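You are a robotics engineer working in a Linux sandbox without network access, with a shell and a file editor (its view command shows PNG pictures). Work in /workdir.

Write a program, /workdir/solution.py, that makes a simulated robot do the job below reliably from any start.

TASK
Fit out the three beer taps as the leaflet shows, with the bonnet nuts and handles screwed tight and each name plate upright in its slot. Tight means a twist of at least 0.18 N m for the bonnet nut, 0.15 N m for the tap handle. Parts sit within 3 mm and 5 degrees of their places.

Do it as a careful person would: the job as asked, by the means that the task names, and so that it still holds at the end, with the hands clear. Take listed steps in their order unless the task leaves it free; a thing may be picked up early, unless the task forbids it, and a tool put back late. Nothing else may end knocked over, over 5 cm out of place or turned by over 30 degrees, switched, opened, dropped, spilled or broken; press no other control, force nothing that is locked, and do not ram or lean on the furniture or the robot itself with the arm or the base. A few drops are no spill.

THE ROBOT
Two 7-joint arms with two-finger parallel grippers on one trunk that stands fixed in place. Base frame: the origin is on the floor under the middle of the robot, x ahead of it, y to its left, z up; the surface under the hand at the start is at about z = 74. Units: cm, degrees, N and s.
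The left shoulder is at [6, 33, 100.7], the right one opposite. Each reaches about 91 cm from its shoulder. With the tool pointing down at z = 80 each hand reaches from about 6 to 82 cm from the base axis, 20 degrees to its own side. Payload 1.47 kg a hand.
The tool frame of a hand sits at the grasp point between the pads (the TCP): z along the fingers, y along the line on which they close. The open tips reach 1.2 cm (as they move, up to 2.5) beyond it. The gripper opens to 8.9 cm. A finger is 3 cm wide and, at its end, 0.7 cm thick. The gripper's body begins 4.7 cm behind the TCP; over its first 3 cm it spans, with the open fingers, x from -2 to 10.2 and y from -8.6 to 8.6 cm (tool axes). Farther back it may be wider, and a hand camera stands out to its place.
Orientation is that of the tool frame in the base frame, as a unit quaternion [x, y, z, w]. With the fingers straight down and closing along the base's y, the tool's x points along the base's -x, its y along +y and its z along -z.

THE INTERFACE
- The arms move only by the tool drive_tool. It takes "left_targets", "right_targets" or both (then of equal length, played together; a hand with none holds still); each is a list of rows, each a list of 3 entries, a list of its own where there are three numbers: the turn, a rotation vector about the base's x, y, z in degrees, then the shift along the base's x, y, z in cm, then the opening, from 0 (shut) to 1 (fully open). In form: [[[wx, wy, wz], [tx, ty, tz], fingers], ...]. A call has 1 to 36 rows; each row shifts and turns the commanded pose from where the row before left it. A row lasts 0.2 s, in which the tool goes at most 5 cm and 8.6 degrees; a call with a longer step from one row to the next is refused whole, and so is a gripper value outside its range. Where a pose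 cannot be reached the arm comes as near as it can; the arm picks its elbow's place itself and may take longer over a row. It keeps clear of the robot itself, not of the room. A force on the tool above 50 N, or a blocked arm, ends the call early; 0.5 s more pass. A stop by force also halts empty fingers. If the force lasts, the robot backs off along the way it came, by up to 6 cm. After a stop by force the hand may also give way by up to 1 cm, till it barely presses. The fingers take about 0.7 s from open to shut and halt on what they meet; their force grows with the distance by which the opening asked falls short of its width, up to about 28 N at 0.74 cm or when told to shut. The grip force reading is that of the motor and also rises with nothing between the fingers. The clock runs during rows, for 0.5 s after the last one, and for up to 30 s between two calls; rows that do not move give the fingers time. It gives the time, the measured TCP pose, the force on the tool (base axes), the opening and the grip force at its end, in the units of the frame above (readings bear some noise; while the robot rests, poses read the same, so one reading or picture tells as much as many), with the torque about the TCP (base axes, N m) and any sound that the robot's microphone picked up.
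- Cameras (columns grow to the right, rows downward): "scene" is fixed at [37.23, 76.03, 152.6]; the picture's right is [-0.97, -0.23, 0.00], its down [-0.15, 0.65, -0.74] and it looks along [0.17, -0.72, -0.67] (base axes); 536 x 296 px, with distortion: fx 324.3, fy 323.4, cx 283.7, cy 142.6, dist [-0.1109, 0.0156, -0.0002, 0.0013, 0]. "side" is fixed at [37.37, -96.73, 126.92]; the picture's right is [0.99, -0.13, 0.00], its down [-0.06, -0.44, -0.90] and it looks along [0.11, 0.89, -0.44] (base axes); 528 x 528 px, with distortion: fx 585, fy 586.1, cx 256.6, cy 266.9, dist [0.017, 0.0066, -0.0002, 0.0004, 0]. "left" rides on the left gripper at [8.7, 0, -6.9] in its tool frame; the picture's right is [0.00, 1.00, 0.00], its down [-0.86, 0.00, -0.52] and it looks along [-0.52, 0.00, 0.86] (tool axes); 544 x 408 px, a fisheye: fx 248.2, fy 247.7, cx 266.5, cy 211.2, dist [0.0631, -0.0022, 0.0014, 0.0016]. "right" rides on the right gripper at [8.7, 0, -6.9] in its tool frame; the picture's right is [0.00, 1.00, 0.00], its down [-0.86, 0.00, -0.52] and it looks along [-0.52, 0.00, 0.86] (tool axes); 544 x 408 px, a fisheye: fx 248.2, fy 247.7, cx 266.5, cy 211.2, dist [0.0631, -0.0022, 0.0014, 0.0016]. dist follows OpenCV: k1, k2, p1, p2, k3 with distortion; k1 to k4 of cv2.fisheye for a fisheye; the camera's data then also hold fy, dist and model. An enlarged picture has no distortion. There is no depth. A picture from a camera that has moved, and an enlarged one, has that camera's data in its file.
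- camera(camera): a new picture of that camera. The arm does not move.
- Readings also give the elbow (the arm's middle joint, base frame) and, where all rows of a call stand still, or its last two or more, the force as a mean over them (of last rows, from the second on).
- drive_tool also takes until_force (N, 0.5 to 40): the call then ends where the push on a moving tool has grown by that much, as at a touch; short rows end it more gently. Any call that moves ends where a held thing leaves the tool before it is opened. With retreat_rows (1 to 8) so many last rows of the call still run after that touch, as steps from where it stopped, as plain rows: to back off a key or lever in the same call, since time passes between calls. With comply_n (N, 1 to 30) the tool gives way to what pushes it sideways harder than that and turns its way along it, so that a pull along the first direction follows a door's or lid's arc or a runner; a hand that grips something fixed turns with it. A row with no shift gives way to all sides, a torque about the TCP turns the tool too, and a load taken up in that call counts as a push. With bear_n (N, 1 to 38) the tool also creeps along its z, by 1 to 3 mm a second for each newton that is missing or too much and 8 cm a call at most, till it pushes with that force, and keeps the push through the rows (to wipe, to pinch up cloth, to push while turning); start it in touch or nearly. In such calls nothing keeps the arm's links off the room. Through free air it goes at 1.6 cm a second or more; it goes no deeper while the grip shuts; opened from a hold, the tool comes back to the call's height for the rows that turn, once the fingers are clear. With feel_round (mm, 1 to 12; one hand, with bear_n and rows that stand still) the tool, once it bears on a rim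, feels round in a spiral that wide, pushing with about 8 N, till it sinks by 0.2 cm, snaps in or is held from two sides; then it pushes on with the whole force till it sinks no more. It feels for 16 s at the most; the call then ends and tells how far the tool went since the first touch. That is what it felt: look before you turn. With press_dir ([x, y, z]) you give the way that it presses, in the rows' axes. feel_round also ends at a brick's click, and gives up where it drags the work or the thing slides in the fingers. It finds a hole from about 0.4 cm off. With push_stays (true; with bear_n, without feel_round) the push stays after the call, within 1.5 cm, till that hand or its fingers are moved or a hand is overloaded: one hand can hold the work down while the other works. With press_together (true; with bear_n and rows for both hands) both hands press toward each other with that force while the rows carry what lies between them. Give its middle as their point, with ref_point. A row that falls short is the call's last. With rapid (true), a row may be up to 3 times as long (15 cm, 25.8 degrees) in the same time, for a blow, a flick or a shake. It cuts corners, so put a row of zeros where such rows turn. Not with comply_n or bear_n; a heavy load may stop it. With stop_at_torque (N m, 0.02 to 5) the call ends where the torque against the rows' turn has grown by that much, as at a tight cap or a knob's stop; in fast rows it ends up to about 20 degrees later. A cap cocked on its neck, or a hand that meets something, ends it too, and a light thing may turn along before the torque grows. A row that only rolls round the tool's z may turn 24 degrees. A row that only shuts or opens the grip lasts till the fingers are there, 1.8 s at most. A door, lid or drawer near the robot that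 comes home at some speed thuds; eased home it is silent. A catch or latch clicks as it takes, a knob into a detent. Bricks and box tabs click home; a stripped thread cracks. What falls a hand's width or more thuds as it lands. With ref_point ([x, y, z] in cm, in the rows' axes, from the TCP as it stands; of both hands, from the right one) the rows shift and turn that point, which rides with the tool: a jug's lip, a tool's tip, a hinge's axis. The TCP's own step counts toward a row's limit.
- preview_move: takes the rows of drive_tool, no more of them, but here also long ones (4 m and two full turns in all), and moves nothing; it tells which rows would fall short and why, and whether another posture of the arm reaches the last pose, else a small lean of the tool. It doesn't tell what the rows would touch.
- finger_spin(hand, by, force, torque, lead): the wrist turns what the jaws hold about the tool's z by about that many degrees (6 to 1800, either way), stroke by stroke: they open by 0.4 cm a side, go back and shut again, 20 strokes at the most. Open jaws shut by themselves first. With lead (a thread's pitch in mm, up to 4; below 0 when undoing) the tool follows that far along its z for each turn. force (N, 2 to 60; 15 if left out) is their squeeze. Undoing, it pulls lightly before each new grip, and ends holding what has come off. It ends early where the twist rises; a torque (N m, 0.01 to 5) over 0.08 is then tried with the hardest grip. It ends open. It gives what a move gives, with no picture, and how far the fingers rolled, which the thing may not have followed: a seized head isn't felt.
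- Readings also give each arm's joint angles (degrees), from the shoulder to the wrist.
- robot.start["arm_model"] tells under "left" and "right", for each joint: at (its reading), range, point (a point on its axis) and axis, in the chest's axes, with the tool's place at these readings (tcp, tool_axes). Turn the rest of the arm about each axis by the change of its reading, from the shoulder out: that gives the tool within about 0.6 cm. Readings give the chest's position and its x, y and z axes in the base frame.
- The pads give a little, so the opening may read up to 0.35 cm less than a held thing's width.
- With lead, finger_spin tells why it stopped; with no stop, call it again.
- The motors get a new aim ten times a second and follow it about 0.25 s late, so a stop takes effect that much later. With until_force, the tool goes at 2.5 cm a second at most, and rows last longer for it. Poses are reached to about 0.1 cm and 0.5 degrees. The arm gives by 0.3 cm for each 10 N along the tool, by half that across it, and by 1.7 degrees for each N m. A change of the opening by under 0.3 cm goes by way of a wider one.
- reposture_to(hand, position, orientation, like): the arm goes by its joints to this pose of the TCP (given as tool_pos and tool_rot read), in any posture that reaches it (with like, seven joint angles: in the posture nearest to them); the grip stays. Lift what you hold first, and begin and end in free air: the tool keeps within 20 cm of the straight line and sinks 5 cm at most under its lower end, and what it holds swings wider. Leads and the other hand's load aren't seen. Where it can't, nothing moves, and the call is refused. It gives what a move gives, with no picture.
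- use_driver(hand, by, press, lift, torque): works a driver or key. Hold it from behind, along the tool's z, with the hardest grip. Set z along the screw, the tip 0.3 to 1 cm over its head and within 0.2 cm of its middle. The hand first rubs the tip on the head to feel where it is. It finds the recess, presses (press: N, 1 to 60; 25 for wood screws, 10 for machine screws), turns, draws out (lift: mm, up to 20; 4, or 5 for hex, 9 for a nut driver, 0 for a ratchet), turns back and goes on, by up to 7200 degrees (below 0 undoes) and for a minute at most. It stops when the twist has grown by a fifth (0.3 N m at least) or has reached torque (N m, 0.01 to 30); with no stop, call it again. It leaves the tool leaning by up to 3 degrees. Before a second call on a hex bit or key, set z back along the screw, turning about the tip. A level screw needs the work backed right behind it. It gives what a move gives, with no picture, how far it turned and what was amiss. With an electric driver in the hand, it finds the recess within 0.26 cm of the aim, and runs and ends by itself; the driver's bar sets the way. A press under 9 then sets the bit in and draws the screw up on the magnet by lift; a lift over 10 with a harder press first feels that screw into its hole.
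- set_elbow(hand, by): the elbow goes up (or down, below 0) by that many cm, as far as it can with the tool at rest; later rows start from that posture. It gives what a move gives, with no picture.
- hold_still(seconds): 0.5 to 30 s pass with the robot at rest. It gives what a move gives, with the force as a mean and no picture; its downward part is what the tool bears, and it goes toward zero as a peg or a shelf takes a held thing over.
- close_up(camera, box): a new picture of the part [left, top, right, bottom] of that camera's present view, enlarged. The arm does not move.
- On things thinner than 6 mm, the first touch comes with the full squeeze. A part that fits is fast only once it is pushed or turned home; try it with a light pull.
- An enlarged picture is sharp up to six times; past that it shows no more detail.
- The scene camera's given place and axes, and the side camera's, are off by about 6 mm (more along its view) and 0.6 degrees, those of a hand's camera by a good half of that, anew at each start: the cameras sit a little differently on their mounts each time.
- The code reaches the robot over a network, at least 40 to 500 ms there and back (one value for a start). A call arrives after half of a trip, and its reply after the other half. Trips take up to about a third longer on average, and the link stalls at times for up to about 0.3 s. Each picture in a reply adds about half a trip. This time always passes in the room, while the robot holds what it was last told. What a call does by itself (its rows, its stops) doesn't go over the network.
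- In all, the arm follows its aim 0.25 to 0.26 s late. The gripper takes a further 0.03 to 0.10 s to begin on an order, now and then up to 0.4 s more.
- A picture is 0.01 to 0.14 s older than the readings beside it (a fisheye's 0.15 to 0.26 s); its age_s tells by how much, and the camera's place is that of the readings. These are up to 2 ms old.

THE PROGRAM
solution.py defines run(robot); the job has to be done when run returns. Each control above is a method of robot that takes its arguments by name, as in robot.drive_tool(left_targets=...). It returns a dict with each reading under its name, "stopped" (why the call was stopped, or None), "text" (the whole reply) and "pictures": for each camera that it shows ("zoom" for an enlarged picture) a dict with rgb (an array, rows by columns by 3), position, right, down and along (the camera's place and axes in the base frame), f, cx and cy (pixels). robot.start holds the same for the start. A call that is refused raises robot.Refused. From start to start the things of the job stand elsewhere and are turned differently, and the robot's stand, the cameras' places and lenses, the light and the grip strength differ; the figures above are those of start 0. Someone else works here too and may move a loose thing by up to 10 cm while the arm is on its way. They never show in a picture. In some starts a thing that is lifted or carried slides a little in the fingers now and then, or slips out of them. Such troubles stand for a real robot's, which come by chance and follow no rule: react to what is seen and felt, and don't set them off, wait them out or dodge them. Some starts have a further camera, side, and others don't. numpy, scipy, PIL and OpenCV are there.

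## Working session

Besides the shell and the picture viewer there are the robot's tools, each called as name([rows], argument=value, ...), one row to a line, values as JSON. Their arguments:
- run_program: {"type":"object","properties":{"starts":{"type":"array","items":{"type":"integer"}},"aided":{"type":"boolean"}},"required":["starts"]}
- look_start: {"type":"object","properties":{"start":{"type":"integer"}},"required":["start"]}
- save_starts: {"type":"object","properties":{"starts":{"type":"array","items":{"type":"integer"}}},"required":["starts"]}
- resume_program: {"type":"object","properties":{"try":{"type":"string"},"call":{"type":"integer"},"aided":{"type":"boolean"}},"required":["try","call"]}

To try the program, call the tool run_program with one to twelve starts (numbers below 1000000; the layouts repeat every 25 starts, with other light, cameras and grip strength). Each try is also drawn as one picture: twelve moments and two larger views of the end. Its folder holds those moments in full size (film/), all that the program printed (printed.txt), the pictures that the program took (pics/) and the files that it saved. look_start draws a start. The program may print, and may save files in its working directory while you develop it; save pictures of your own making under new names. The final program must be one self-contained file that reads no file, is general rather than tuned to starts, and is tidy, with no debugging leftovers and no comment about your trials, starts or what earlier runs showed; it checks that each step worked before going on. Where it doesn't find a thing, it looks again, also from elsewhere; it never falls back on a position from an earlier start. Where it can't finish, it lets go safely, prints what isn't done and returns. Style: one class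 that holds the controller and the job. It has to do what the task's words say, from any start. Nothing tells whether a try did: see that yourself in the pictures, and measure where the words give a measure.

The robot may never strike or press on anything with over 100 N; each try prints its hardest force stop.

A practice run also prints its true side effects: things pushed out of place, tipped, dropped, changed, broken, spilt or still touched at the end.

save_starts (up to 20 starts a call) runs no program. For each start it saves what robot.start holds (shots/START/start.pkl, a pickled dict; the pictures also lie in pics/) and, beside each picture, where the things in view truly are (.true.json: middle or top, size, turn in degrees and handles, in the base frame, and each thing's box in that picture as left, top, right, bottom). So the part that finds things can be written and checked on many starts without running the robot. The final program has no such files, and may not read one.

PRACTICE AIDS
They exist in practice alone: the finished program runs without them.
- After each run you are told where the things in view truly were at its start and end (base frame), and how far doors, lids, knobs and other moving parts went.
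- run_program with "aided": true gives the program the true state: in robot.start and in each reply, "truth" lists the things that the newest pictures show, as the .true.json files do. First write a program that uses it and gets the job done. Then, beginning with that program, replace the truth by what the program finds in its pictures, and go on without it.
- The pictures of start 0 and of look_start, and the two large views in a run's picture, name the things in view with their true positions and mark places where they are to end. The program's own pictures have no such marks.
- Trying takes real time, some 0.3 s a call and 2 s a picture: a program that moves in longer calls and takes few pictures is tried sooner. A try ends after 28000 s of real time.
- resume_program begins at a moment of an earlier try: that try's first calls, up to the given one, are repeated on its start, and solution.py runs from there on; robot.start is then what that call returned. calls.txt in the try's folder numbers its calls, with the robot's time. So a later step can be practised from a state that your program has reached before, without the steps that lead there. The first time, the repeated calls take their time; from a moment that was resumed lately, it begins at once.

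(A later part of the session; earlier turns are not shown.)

run_program(starts=[126,130,131,132,135,139,141,143,144,147,148,149])

```text
start 126: the program ran to its end; ended at 1347 s after 504 calls; force stops 0; side effects: none; picture: runs/036_start126/film.png
truly, at the start (base frame, cm): slotted oak rail middle [39.8, -22.3, 74.8], turned -98.0 degrees; ball washer middle [42.7, 1.6, 74.4], turned -61.0 degrees; lever collar middle [38.6, 7.4, 74.5], turned 121.0 degrees; name plate middle [67.0, -51.0, 77.6], turned -90.0 degrees; ball washer middle [50.9, -16.1, 74.4], turned 178.0 degrees; lever collar middle [43.3, 24.2, 74.5], turned -64.0 degrees; name plate middle [57.0, -41.0, 77.6], turned -90.0 degrees; ball washer middle [51.8, -4.3, 74.4], turned 39.0 degrees; lever collar middle [47.5, 14.5, 74.5], turned 105.0 degrees; name plate middle [62.0, -46.0, 77.6], turned -90.0 degrees; bonnet nut middle [49.6, -51.8, 75.0], turned 57.0 degrees; tap handle middle [48.3, 20.1, 78.7], turned -180.0 degrees; bonnet nut middle [42.7, -55.8, 75.0], turned -6.0 degrees; tap handle middle [38.0, 13.8, 78.7], turned -30.0 degrees; bonnet nut middle [62.7, -62.2, 75.0], turned 159.0 degrees; tap handle middle [68.8, 7.5, 75.3], turned 139.0 degrees
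truly, at the end (base frame, cm): slotted oak rail middle [64.7, -14.1, 84.8], turned -90.0 degrees; ball washer middle [56.8, -4.1, 83.2], turned -62.0 degrees; lever collar middle [56.8, -24.0, 84.5], turned 121.0 degrees; name plate middle [64.8, -4.1, 87.0], turned -90.0 degrees; ball washer middle [56.8, -24.0, 83.2], turned -175.0 degrees; lever collar middle [56.8, -4.1, 84.5], turned -64.0 degrees; name plate middle [64.7, -14.0, 87.0], turned -90.0 degrees; ball washer middle [56.7, -14.0, 83.2], turned 37.0 degrees; lever collar middle [56.8, -13.9, 84.5], turned 105.0 degrees; name plate middle [64.6, -24.1, 87.0], turned -90.0 degrees; bonnet nut middle [56.8, -4.0, 83.0], turned 36.0 degrees; tap handle middle [56.8, -4.0, 89.8], turned 164.0 degrees; bonnet nut middle [56.8, -14.0, 83.0], turned -20.0 degrees; tap handle middle [56.8, -14.0, 89.8], turned -46.0 degrees; bonnet nut middle [56.8, -24.0, 83.0], turned 141.0 degrees; tap handle middle [56.8, -24.0, 89.8], turned -100.0 degrees

start 130: the program ran to its end; ended at 1534 s after 647 calls; force stops 0; side effects: none; picture: runs/036_start130/film.png
truly, at the start (base frame, cm): slotted oak rail middle [40.0, -0.7, 74.8], turned -87.0 degrees; ball washer middle [58.6, -5.0, 74.4], turned 140.0 degrees; lever collar middle [67.6, 49.6, 74.5], turned 32.0 degrees; name plate middle [67.0, -36.0, 77.6], turned -90.0 degrees; ball washer middle [60.9, 4.4, 74.4], turned 57.0 degrees; lever collar middle [70.1, 41.0, 74.5], turned 102.0 degrees; name plate middle [57.0, -26.0, 77.6], turned -90.0 degrees; ball washer middle [47.6, 24.4, 74.4], turned -15.0 degrees; lever collar middle [38.6, 29.0, 74.5], turned 39.0 degrees; name plate middle [62.0, -31.0, 77.6], turned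 -90.0 degrees; bonnet nut middle [48.5, -20.6, 75.0], turned 15.0 degrees; tap handle middle [44.7, 33.5, 78.7], turned -123.0 degrees; bonnet nut middle [43.9, -29.6, 75.0], turned 0.0 degrees; tap handle middle [69.0, 10.9, 78.7], turned -150.0 degrees; bonnet nut middle [83.9, -31.5, 75.0], turned -145.0 degrees; tap handle middle [48.8, 14.4, 78.7], turned 103.0 degrees
truly, at the end (base frame, cm): slotted oak rail middle [64.6, 1.1, 84.8], turned -90.0 degrees; ball washer middle [56.8, -8.9, 83.2], turned 143.0 degrees; lever collar middle [56.7, 11.0, 84.5], turned 29.0 degrees; name plate middle [64.6, 11.0, 87.0], turned 90.0 degrees; ball washer middle [56.7, 1.1, 83.2], turned 55.0 degrees; lever collar middle [56.8, 1.1, 84.5], turned 102.0 degrees; name plate middle [64.7, 1.1, 87.0], turned -90.0 degrees; ball washer middle [56.8, 11.0, 83.2], turned -13.0 degrees; lever collar middle [56.8, -9.0, 84.5], turned 39.0 degrees; name plate middle [64.7, -8.9, 87.0], turned -90.0 degrees; bonnet nut middle [56.8, 11.0, 83.0], turned -7.0 degrees; tap handle middle [56.8, 11.0, 89.8], turned -140.0 degrees; bonnet nut middle [56.8, 1.0, 83.0], turned -22.0 degrees; tap handle middle [56.8, 1.0, 89.8], turned -167.0 degrees; bonnet nut middle [56.8, -9.0, 83.0], turned -167.0 degrees; tap handle middle [56.8, -9.0, 89.8], turned 85.0 degrees

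start 131: the program ran to its end; ended at 1052 s after 482 calls; force stops 0; side effects: none; picture: runs/036_start131/film.png
truly, at the start (base frame, cm): slotted oak rail middle [35.8, 5.4, 74.8], turned 83.0 degrees; ball washer middle [46.8, 38.6, 74.4], turned -99.0 degrees; lever collar middle [44.4, 44.6, 74.5], turned -45.0 degrees; name plate middle [62.0, -36.0, 77.6], turned -90.0 degrees; ball washer middle [56.0, 23.4, 74.4], turned 76.0 degrees; lever collar middle [39.2, 33.8, 74.5], turned 36.0 degrees; name plate middle [52.0, -26.0, 77.6], turned -90.0 degrees; ball washer middle [42.6, 28.7, 74.4], turned 40.0 degrees; lever collar middle [47.9, 51.1, 74.5], turned -46.0 degrees; name plate middle [57.0, -31.0, 77.6], turned -90.0 degrees; bonnet nut middle [71.4, -19.8, 75.0], turned 110.0 degrees; tap handle middle [31.3, 29.3, 78.7], turned 71.0 degrees; bonnet nut middle [47.8, -18.9, 75.0], turned 10.0 degrees; tap handle middle [35.9, 36.8, 78.7], turned 10.0 degrees; bonnet nut middle [79.4, -23.4, 75.0], turned -151.0 degrees; tap handle middle [57.8, 40.6, 79.6], turned 28.0 degrees
truly, at the end (base frame, cm): slotted oak rail middle [59.7, 1.0, 84.8], turned 90.0 degrees; ball washer middle [51.7, 11.0, 83.2], turned -97.0 degrees; lever collar middle [51.8, 1.1, 84.5], turned -47.0 degrees; name plate middle [59.8, 10.9, 87.0], turned -91.0 degrees; ball washer middle [51.8, -8.9, 83.2], turned 76.0 degrees; lever collar middle [51.9, -8.9, 84.5], turned 53.0 degrees; name plate middle [59.7, 1.0, 87.0], turned -91.0 degrees; ball washer middle [51.9, 1.1, 83.2], turned 40.0 degrees; lever collar middle [51.7, 11.0, 84.5], turned -46.0 degrees; name plate middle [59.7, -9.0, 87.0], turned -90.0 degrees; bonnet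 nut middle [51.8, 1.0, 83.0], turned 86.0 degrees; tap handle middle [51.8, 11.0, 89.8], turned 21.0 degrees; bonnet nut middle [51.8, 11.0, 83.0], turned -10.0 degrees; tap handle middle [51.8, 1.0, 89.8], turned -6.0 degrees; bonnet nut middle [51.8, -9.0, 83.0], turned -174.0 degrees; tap handle middle [51.8, -9.0, 89.8], turned 12.0 degrees

start 132: the program ran to its end; ended at 1183 s after 498 calls; force stops 0; side effects: none; picture: runs/036_start132/film.png
truly, at the start (base frame, cm): slotted oak rail middle [33.5, 8.4, 74.8], turned -90.0 degrees; ball washer middle [25.9, -5.2, 74.4], turned 163.0 degrees; lever collar middle [37.6, 35.1, 74.5], turned -132.0 degrees; name plate middle [57.0, -36.0, 77.6], turned -90.0 degrees; ball washer middle [33.9, 41.6, 74.4], turned -47.0 degrees; lever collar middle [54.4, 23.3, 74.5], turned -124.0 degrees; name plate middle [47.0, -26.0, 77.6], turned -90.0 degrees; ball washer middle [36.7, 29.4, 74.4], turned -58.0 degrees; lever collar middle [39.5, 9.2, 74.5], turned -142.0 degrees; name plate middle [52.0, -31.0, 77.6], turned -90.0 degrees; bonnet nut middle [33.3, -14.1, 75.0], turned 160.0 degrees; tap handle middle [52.2, 45.8, 75.2], turned 175.0 degrees; bonnet nut middle [25.0, 7.8, 75.0], turned -134.0 degrees; tap handle middle [45.7, 7.6, 78.7], turned -116.0 degrees; bonnet nut middle [52.6, -41.4, 75.0], turned 18.0 degrees; tap handle middle [26.4, 18.4, 78.7], turned -152.0 degrees
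truly, at the end (base frame, cm): slotted oak rail middle [54.7, 1.1, 84.8], turned -90.0 degrees; ball washer middle [46.8, -9.1, 83.2], turned 170.0 degrees; lever collar middle [46.8, 11.1, 84.5], turned -132.0 degrees; name plate middle [54.7, 11.0, 87.0], turned -90.0 degrees; ball washer middle [46.8, 10.9, 83.2], turned -40.0 degrees; lever collar middle [46.8, 1.0, 84.5], turned -125.0 degrees; name plate middle [54.7, 1.1, 87.0], turned -90.0 degrees; ball washer middle [46.9, 1.0, 83.2], turned -57.0 degrees; lever collar middle [46.9, -8.9, 84.5], turned -141.0 degrees; name plate middle [54.8, -9.0, 87.0], turned -90.0 degrees; bonnet nut middle [46.8, 1.0, 83.0], turned 136.0 degrees; tap handle middle [46.8, 11.0, 89.8], turned 128.0 degrees; bonnet nut middle [46.8, 11.0, 83.0], turned -156.0 degrees; tap handle middle [46.8, 1.0, 89.8], turned -132.0 degrees; bonnet nut middle [46.8, -9.0, 83.0], turned -20.0 degrees; tap handle middle [46.8, -9.0, 89.8], turned -168.0 degrees

start 135: the program ran to its end; ended at 2693 s after 1000 calls; force stops 0; side effects: none; picture: runs/036_start135/film.png
truly, at the start (base frame, cm): slotted oak rail middle [68.0, 1.9, 74.8], turned 89.0 degrees; ball washer middle [61.6, -4.0, 74.4], turned -26.0 degrees; lever collar middle [45.5, 24.2, 74.5], turned 31.0 degrees; name plate middle [77.0, -41.0, 77.6], turned -90.0 degrees; ball washer middle [56.5, 18.2, 74.4], turned 132.0 degrees; lever collar middle [55.3, 12.0, 74.5], turned -13.0 degrees; name plate middle [67.0, -31.0, 77.6], turned -90.0 degrees; ball washer middle [62.6, 23.5, 74.4], turned -153.0 degrees; lever collar middle [73.8, 47.4, 74.5], turned -127.0 degrees; name plate middle [72.0, -36.0, 77.6], turned -90.0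 degrees; bonnet nut middle [57.2, -5.9, 75.0], turned -6.0 degrees; tap handle middle [67.9, 25.8, 76.1], turned 52.0 degrees; bonnet nut middle [53.6, -38.1, 75.0], turned 9.0 degrees; tap handle middle [77.4, 14.7, 78.7], turned -161.0 degrees; bonnet nut middle [64.0, -24.6, 75.0], turned 64.0 degrees; tap handle middle [79.4, 45.5, 75.2], turned 73.0 degrees
truly, at the end (base frame, cm): slotted oak rail middle [74.7, -3.9, 84.8], turned 90.0 degrees; ball washer middle [66.8, -3.9, 83.2], turned -26.0 degrees; lever collar middle [66.9, -4.0, 84.5], turned 31.0 degrees; name plate middle [74.7, 6.1, 87.0], turned -90.0 degrees; ball washer middle [66.8, -13.9, 83.2], turned 113.0 degrees; lever collar middle [66.9, -13.9, 84.5], turned -14.0 degrees; name plate middle [74.7, -4.0, 87.0], turned 90.0 degrees; ball washer middle [66.9, 6.0, 83.2], turned -152.0 degrees; lever collar middle [66.8, 6.0, 84.5], turned -123.0 degrees; name plate middle [74.6, -13.9, 87.0], turned -90.0 degrees; bonnet nut middle [66.8, 6.0, 83.0], turned -30.0 degrees; tap handle middle [66.8, 6.0, 89.8], turned -102.0 degrees; bonnet nut middle [66.8, -14.0, 83.0], turned -14.0 degrees; tap handle middle [80.1, 20.9, 75.2], turned 131.0 degrees; bonnet nut middle [66.8, -4.0, 83.0], turned 42.0 degrees; tap handle middle [66.8, -14.0, 89.8], turned 3.0 degrees
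Not done: the handle of the green tap (there is no way to take the handle).

start 139: the program ran to its end; ended at 1235 s after 541 calls; force stops 0; side effects: none; picture: runs/036_start139/film.png
truly, at the start (base frame, cm): slotted oak rail middle [44.5, 15.6, 74.8], turned -88.0 degrees; ball washer middle [55.2, 60.3, 74.4], turned 141.0 degrees; lever collar middle [60.9, 30.6, 74.5], turned 179.0 degrees; name plate middle [72.0, -21.0, 77.6], turned -90.0 degrees; ball washer middle [59.7, 18.0, 74.4], turned 76.0 degrees; lever collar middle [55.0, 23.5, 74.5], turned -152.0 degrees; name plate middle [62.0, -11.0, 77.6], turned -90.0 degrees; ball washer middle [59.7, 41.6, 74.4], turned -137.0 degrees; lever collar middle [52.0, 30.2, 74.5], turned 96.0 degrees; name plate middle [67.0, -16.0, 77.6], turned -90.0 degrees; bonnet nut middle [80.0, -3.5, 75.0], turned -107.0 degrees; tap handle middle [55.3, 48.2, 78.7], turned -48.0 degrees; bonnet nut middle [55.5, 14.0, 75.0], turned -177.0 degrees; tap handle middle [63.0, 34.6, 78.7], turned 8.0 degrees; bonnet nut middle [52.6, -2.6, 75.0], turned 52.0 degrees; tap handle middle [43.9, 50.9, 78.7], turned -178.0 degrees
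truly, at the end (base frame, cm): slotted oak rail middle [69.7, 16.1, 84.8], turned -90.0 degrees; ball washer middle [61.8, 26.1, 83.2], turned 141.0 degrees; lever collar middle [61.8, 26.0, 84.5], turned 179.0 degrees; name plate middle [69.8, 26.0, 87.0], turned -90.0 degrees; ball washer middle [61.8, 5.9, 83.2], turned 79.0 degrees; lever collar middle [61.8, 6.1, 84.5], turned -153.0 degrees; name plate middle [69.7, 16.0, 87.0], turned -90.0 degrees; ball washer middle [61.7, 16.1, 83.2], turned -139.0 degrees; lever collar middle [61.7, 16.0, 84.5], turned 101.0 degrees; name plate middle [69.7, 6.1, 87.0], turned -90.0 degrees; bonnet nut middle [61.8, 6.0, 83.0], turned -129.0 degrees; tap handle middle [61.8, 26.0, 89.8], turned -70.0 degrees; bonnet nut middle [61.8, 26.0, 83.0], turned 160.0 degrees; tap handle middle [61.8, 16.0, 89.8], turned -13.0 degrees; bonnet nut middle [61.8, 16.0, 83.0], turned 28.0 degrees; tap handle middle [61.8, 6.0, 89.8], turned 165.0 degrees

start 141: the program ran to its end; ended at 1322 s after 525 calls; force stops 0; side effects: none; picture: runs/036_start141/film.png
truly, at the start (base frame, cm): slotted oak rail middle [37.0, -11.1, 74.8], turned 90.0 degrees; ball washer middle [37.0, 26.1, 74.4], turned -135.0 degrees; lever collar middle [64.2, -2.0, 74.5], turned 148.0 degrees; name plate middle [62.0, -36.0, 77.6], turned -90.0 degrees; ball washer middle [42.6, 9.6, 74.4], turned -179.0 degrees; lever collar middle [48.1, 42.7, 74.5], turned -26.0 degrees; name plate middle [52.0, -26.0, 77.6], turned -90.0 degrees; ball washer middle [39.8, 15.0, 74.4], turned 94.0 degrees; lever collar middle [44.4, 2.5, 74.5], turned -126.0 degrees; name plate middle [57.0, -31.0, 77.6], turned -90.0 degrees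; bonnet nut middle [44.0, -35.0, 75.0], turned 141.0 degrees; tap handle middle [41.2, 31.1, 78.7], turned 54.0 degrees; bonnet nut middle [49.9, -5.5, 75.0], turned 116.0 degrees; tap handle middle [66.6, 9.4, 78.7], turned -90.0 degrees; bonnet nut middle [69.8, -27.6, 75.0], turned -152.0 degrees; tap handle middle [32.6, 13.2, 78.7], turned -91.0 degrees
truly, at the end (base frame, cm): slotted oak rail middle [59.7, 1.0, 84.8], turned 90.0 degrees; ball washer middle [51.9, 11.0, 83.2], turned -132.0 degrees; lever collar middle [51.8, -9.0, 84.5], turned 147.0 degrees; name plate middle [59.7, 11.0, 87.0], turned -90.0 degrees; ball washer middle [51.8, -8.9, 83.2], turned 177.0 degrees; lever collar middle [51.8, 10.9, 84.5], turned -26.0 degrees; name plate middle [59.7, 1.0, 87.0], turned -90.0 degrees; ball washer middle [51.8, 1.0, 83.2], turned 90.0 degrees; lever collar middle [51.7, 1.0, 84.5], turned -126.0 degrees; name plate middle [59.7, -8.9, 87.0], turned -89.0 degrees; bonnet nut middle [51.8, -9.0, 83.0], turned 122.0 degrees; tap handle middle [51.8, 11.0, 89.8], turned 18.0 degrees; bonnet nut middle [51.8, 11.0, 83.0], turned 96.0 degrees; tap handle middle [51.8, 1.0, 89.8], turned -113.0 degrees; bonnet nut middle [51.8, 1.0, 83.0], turned -175.0 degrees; tap handle middle [51.8, -9.0, 89.8], turned -107.0 degrees

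start 143: the program ran to its end; ended at 1587 s after 734 calls; force stops 0; side effects: none; picture: runs/036_start143/film.png
truly, at the start (base frame, cm): slotted oak rail middle [63.3, -4.3, 74.8], turned -93.0 degrees; ball washer middle [75.1, 22.2, 74.4], turned 102.0 degrees; lever collar middle [40.8, 32.1, 74.5], turned 81.0 degrees; name plate middle [72.0, -46.0, 77.6], turned -90.0 degrees; ball washer middle [56.7, 7.4, 74.4], turned 154.0 degrees; lever collar middle [43.7, -1.0, 74.5], turned 153.0 degrees; name plate middle [62.0, -36.0, 77.6], turned -90.0 degrees; ball washer middle [53.4, 1.7, 74.4], turned -72.0 degrees; name plate middle [67.0, -41.0, 77.6], turned -90.0 degrees; bonnet nut middle [54.8, -31.2, 75.0], turned 16.0 degrees; tap handle middle [69.0, 19.8, 79.6], turned 176.0 degrees; bonnet nut middle [80.3, -33.8, 75.0], turned 15.0 degrees; tap handle middle [44.9, 24.1, 78.7], turned -138.0 degrees; bonnet nut middle [53.3, -14.1, 75.0], turned 15.0 degrees; tap handle middle [56.7, 29.8, 78.7], turned -88.0 degrees
truly, at the end (base frame, cm): slotted oak rail middle [69.7, -8.9, 84.8], turned -90.0 degrees; ball washer middle [61.8, 1.0, 83.2], turned 79.0 degrees; lever collar middle [61.8, 1.1, 84.5], turned 94.0 degrees; name plate middle [69.7, 1.1, 87.0], turned -90.0 degrees; ball washer middle [61.8, -19.0, 83.2], turned 156.0 degrees; lever collar middle [61.8, -19.0, 84.5], turned 154.0 degrees; name plate middle [69.7, -9.0, 87.0], turned -90.0 degrees; ball washer middle [61.8, -8.9, 83.2], turned -71.0 degrees; name plate middle [69.7, -18.9, 87.0], turned -89.0 degrees; bonnet nut middle [61.8, 1.0, 83.0], turned 2.0 degrees; tap handle middle [61.8, 1.0, 89.8], turned -168.0 degrees; bonnet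 nut middle [61.8, -9.0, 83.0], turned 0.0 degrees; tap handle middle [61.8, -9.0, 89.8], turned 46.0 degrees; bonnet nut middle [61.8, -19.0, 83.0], turned -7.0 degrees; tap handle middle [61.8, -19.0, 89.8], turned 16.0 degrees

start 144: the program ran to its end; ended at 1522 s after 587 calls; force stops 0; side effects: none; picture: runs/036_start144/film.png
truly, at the start (base frame, cm): slotted oak rail middle [40.6, 21.1, 74.8], turned -89.0 degrees; ball washer middle [39.5, 52.0, 74.4], turned -55.0 degrees; name plate middle [67.0, -21.0, 77.6], turned -90.0 degrees; lever collar middle [47.5, 43.6, 74.5], turned 136.0 degrees; name plate middle [57.0, -11.0, 77.6], turned -90.0 degrees; ball washer middle [38.2, 46.1, 74.4], turned -163.0 degrees; lever collar middle [52.5, 23.8, 74.5], turned -161.0 degrees; name plate middle [62.0, -16.0, 77.6], turned -90.0 degrees; bonnet nut middle [77.7, 17.1, 75.0], turned 98.0 degrees; tap handle middle [63.6, 61.6, 78.7], turned 154.0 degrees; bonnet nut middle [47.8, -2.5, 75.0], turned 40.0 degrees; tap handle middle [55.1, 48.0, 78.7], turned 25.0 degrees; bonnet nut middle [84.3, -6.6, 75.0], turned 180.0 degrees; tap handle middle [50.3, 53.8, 78.7], turned 172.0 degrees
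truly, at the end (base frame, cm): slotted oak rail middle [64.6, 16.1, 84.8], turned -90.0 degrees; ball washer middle [56.8, 26.1, 83.2], turned -40.0 degrees; lever collar middle [56.8, 6.0, 84.5], turned -154.0 degrees; name plate middle [64.7, 26.1, 87.0], turned -90.0 degrees; lever collar middle [56.9, 26.0, 84.5], turned 138.0 degrees; name plate middle [64.7, 16.0, 87.0], turned -90.0 degrees; ball washer middle [56.8, 16.1, 83.2], turned -157.0 degrees; lever collar middle [56.7, 16.0, 84.5], turned -159.0 degrees; name plate middle [64.7, 6.0, 87.0], turned -90.0 degrees; bonnet nut middle [56.8, 26.0, 83.0], turned 82.0 degrees; tap handle middle [56.8, 26.0, 89.8], turned 139.0 degrees; bonnet nut middle [56.8, 16.0, 83.0], turned 21.0 degrees; tap handle middle [56.8, 16.0, 89.8], turned 8.0 degrees; bonnet nut middle [56.8, 6.0, 83.0], turned 159.0 degrees; tap handle middle [56.8, 6.0, 89.8], turned 155.0 degrees

start 147: the program ran to its end; ended at 1339 s after 589 calls; force stops 0; side effects: none; picture: runs/036_start147/film.png
truly, at the start (base frame, cm): slotted oak rail middle [40.6, 1.4, 74.8], turned -95.0 degrees; ball washer middle [48.8, 18.1, 74.4], turned -25.0 degrees; lever collar middle [33.5, 14.5, 74.5], turned -131.0 degrees; name plate middle [62.0, -31.0, 77.6], turned -90.0 degrees; ball washer middle [32.9, 32.9, 74.4], turned -111.0 degrees; lever collar middle [51.2, 12.7, 74.5], turned -102.0 degrees; name plate middle [52.0, -21.0, 77.6], turned -90.0 degrees; ball washer middle [59.6, 47.4, 74.4], turned 104.0 degrees; lever collar middle [48.4, 22.2, 74.5], turned -138.0 degrees; name plate middle [57.0, -26.0, 77.6], turned -90.0 degrees; bonnet nut middle [48.8, 0.4, 75.0], turned 59.0 degrees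; tap handle middle [38.2, 31.8, 78.7], turned -148.0 degrees; bonnet nut middle [66.1, -23.5, 75.0], turned 80.0 degrees; tap handle middle [53.4, 44.6, 79.6], turned 30.0 degrees; bonnet nut middle [31.5, -3.3, 75.0], turned 125.0 degrees; tap handle middle [43.5, 29.3, 78.7], turned 159.0 degrees
truly, at the end (base frame, cm): slotted oak rail middle [59.7, 6.0, 84.8], turned -90.0 degrees; ball washer middle [51.7, -3.9, 83.2], turned -43.0 degrees; lever collar middle [51.7, 6.0, 84.5], turned -131.0 degrees; name plate middle [59.8, 15.9, 87.0], turned 90.0 degrees; ball washer middle [51.8, 6.0, 83.2], turned -88.0 degrees; lever collar middle [51.7, -3.9, 84.5], turned -95.0 degrees; name plate middle [59.7, 5.9, 87.0], turned -90.0 degrees; ball washer middle [51.8, 16.0, 83.2], turned 109.0 degrees; lever collar middle [51.7, 16.0, 84.5], turned -140.0 degrees; name plate middle [59.8, -4.1, 87.0], turned -90.0 degrees; bonnet nut middle [51.8, 16.0, 83.0], turned 38.0 degrees; tap handle middle [51.8, 16.0, 89.8], turned -166.0 degrees; bonnet nut middle [51.8, -4.0, 83.0], turned 57.0 degrees; tap handle middle [51.8, 6.0, 89.8], turned 11.0 degrees; bonnet nut middle [51.8, 6.0, 83.0], turned 102.0 degrees; tap handle middle [51.8, -4.0, 89.8], turned 143.0 degrees

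start 148: the program ran to its end; ended at 2939 s after 1288 calls; force stops 0; side effects: none; picture: runs/036_start148/film.png
truly, at the start (base frame, cm): slotted oak rail middle [43.1, 18.4, 74.8], turned -91.0 degrees; ball washer middle [36.6, 44.9, 74.4], turned -86.0 degrees; lever collar middle [36.1, 20.2, 74.5], turned -1.0 degrees; name plate middle [67.0, -21.0, 77.6], turned -90.0 degrees; ball washer middle [51.1, 57.7, 74.4], turned 161.0 degrees; lever collar middle [38.1, 40.9, 74.5], turned 56.0 degrees; name plate middle [57.0, -11.0, 77.6], turned -90.0 degrees; ball washer middle [35.4, 27.5, 74.4], turned -139.0 degrees; lever collar middle [38.4, 55.1, 74.5], turned -144.0 degrees; name plate middle [62.0, -16.0, 77.6], turned -90.0 degrees; bonnet nut middle [82.8, -25.6, 75.0], turned 54.0 degrees; tap handle middle [55.9, 33.3, 78.7], turned -177.0 degrees; bonnet nut middle [35.5, 8.4, 75.0], turned -23.0 degrees; tap handle middle [77.0, 16.4, 78.7], turned 170.0 degrees; bonnet nut middle [69.8, 10.8, 75.0], turned 33.0 degrees; tap handle middle [57.4, 23.5, 78.7], turned 34.0 degrees
truly, at the end (base frame, cm): slotted oak rail middle [64.8, 16.0, 84.8], turned -90.0 degrees; ball washer middle [56.8, 16.1, 83.2], turned -100.0 degrees; lever collar middle [36.1, 20.2, 74.5], turned -1.0 degrees; name plate middle [64.8, 26.0, 87.0], turned -89.0 degrees; ball washer middle [56.8, 26.0, 83.2], turned 176.0 degrees; lever collar middle [56.7, 6.0, 84.5], turned 56.0 degrees; name plate middle [64.7, 16.0, 87.0], turned -90.0 degrees; ball washer middle [56.8, 6.0, 83.2], turned -155.0 degrees; lever collar middle [56.8, 16.0, 84.5], turned -144.0 degrees; name plate middle [64.7, 6.1, 87.0], turned 90.0 degrees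; bonnet nut middle [56.8, 6.0, 83.0], turned 33.0 degrees; tap handle middle [41.7, 1.1, 78.7], turned -177.0 degrees; bonnet nut middle [56.8, 16.0, 83.0], turned -44.0 degrees; tap handle middle [56.8, 16.0, 89.8], turned 152.0 degrees; bonnet nut middle [69.8, 10.8, 75.0], turned 33.0 degrees; tap handle middle [56.8, 6.0, 89.8], turned 16.0 degrees
Not done: the nut of the red tap (cannot reshape array of size 0 into shape (0,newaxis,2)).
Not done: the collar of the red tap (the part under it is missing).
Not done: the handle of the red tap (the part under it is missing).

start 149: the program ran to its end; ended at 1972 s after 867 calls; force stops 0; side effects: none; picture: runs/036_start149/film.png
truly, at the start (base frame, cm): slotted oak rail middle [45.3, -4.8, 74.8], turned -81.0 degrees; ball washer middle [44.7, 36.1, 74.4], turned -5.0 degrees; lever collar middle [54.1, 24.6, 74.5], turned -73.0 degrees; name plate middle [72.0, -36.0, 77.6], turned -90.0 degrees; ball washer middle [58.5, 40.0, 74.4], turned -95.0 degrees; lever collar middle [56.4, 45.0, 74.5], turned -146.0 degrees; name plate middle [62.0, -26.0, 77.6], turned -90.0 degrees; ball washer middle [57.4, 14.6, 74.4], turned -26.0 degrees; lever collar middle [50.5, 19.1, 74.5], turned -144.0 degrees; name plate middle [67.0, -31.0, 77.6], turned -90.0 degrees; bonnet nut middle [82.1, -29.4, 75.0], turned -41.0 degrees; tap handle middle [47.7, 24.5, 78.7], turned -18.0 degrees; bonnet nut middle [59.1, -12.5, 75.0], turned 154.0 degrees; tap handle middle [57.5, -3.4, 78.7], turned 11.0 degrees; bonnet nut middle [52.5, -44.5, 75.0], turned 31.0 degrees; tap handle middle [52.3, 34.0, 78.7], turned -3.0 degrees
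truly, at the end (base frame, cm): slotted oak rail middle [69.7, 1.1, 84.8], turned -90.0 degrees; ball washer middle [61.9, 1.0, 83.2], turned -27.0 degrees; lever collar middle [61.8, 0.9, 84.5], turned -68.0 degrees; name plate middle [69.8, 11.1, 87.0], turned -90.0 degrees; ball washer middle [61.9, 11.0, 83.2], turned -117.0 degrees; name plate middle [69.7, 1.0, 87.0], turned 90.0 degrees; ball washer middle [61.9, -9.0, 83.2], turned -24.0 degrees; lever collar middle [61.9, -9.0, 84.5], turned -144.0 degrees; name plate middle [69.7, -9.0, 87.0], turned -90.0 degrees; bonnet nut middle [61.8, 1.0, 83.0], turned -22.0 degrees; tap handle middle [61.8, 11.0, 89.8], turned -38.0 degrees; bonnet nut middle [61.8, 11.0, 83.0], turned 132.0 degrees; tap handle middle [61.8, 1.0, 89.8], turned -6.0 degrees; bonnet nut middle [61.8, -9.0, 83.0], turned 10.0 degrees; tap handle middle [61.8, -9.0, 89.8], turned -25.0 degrees
```

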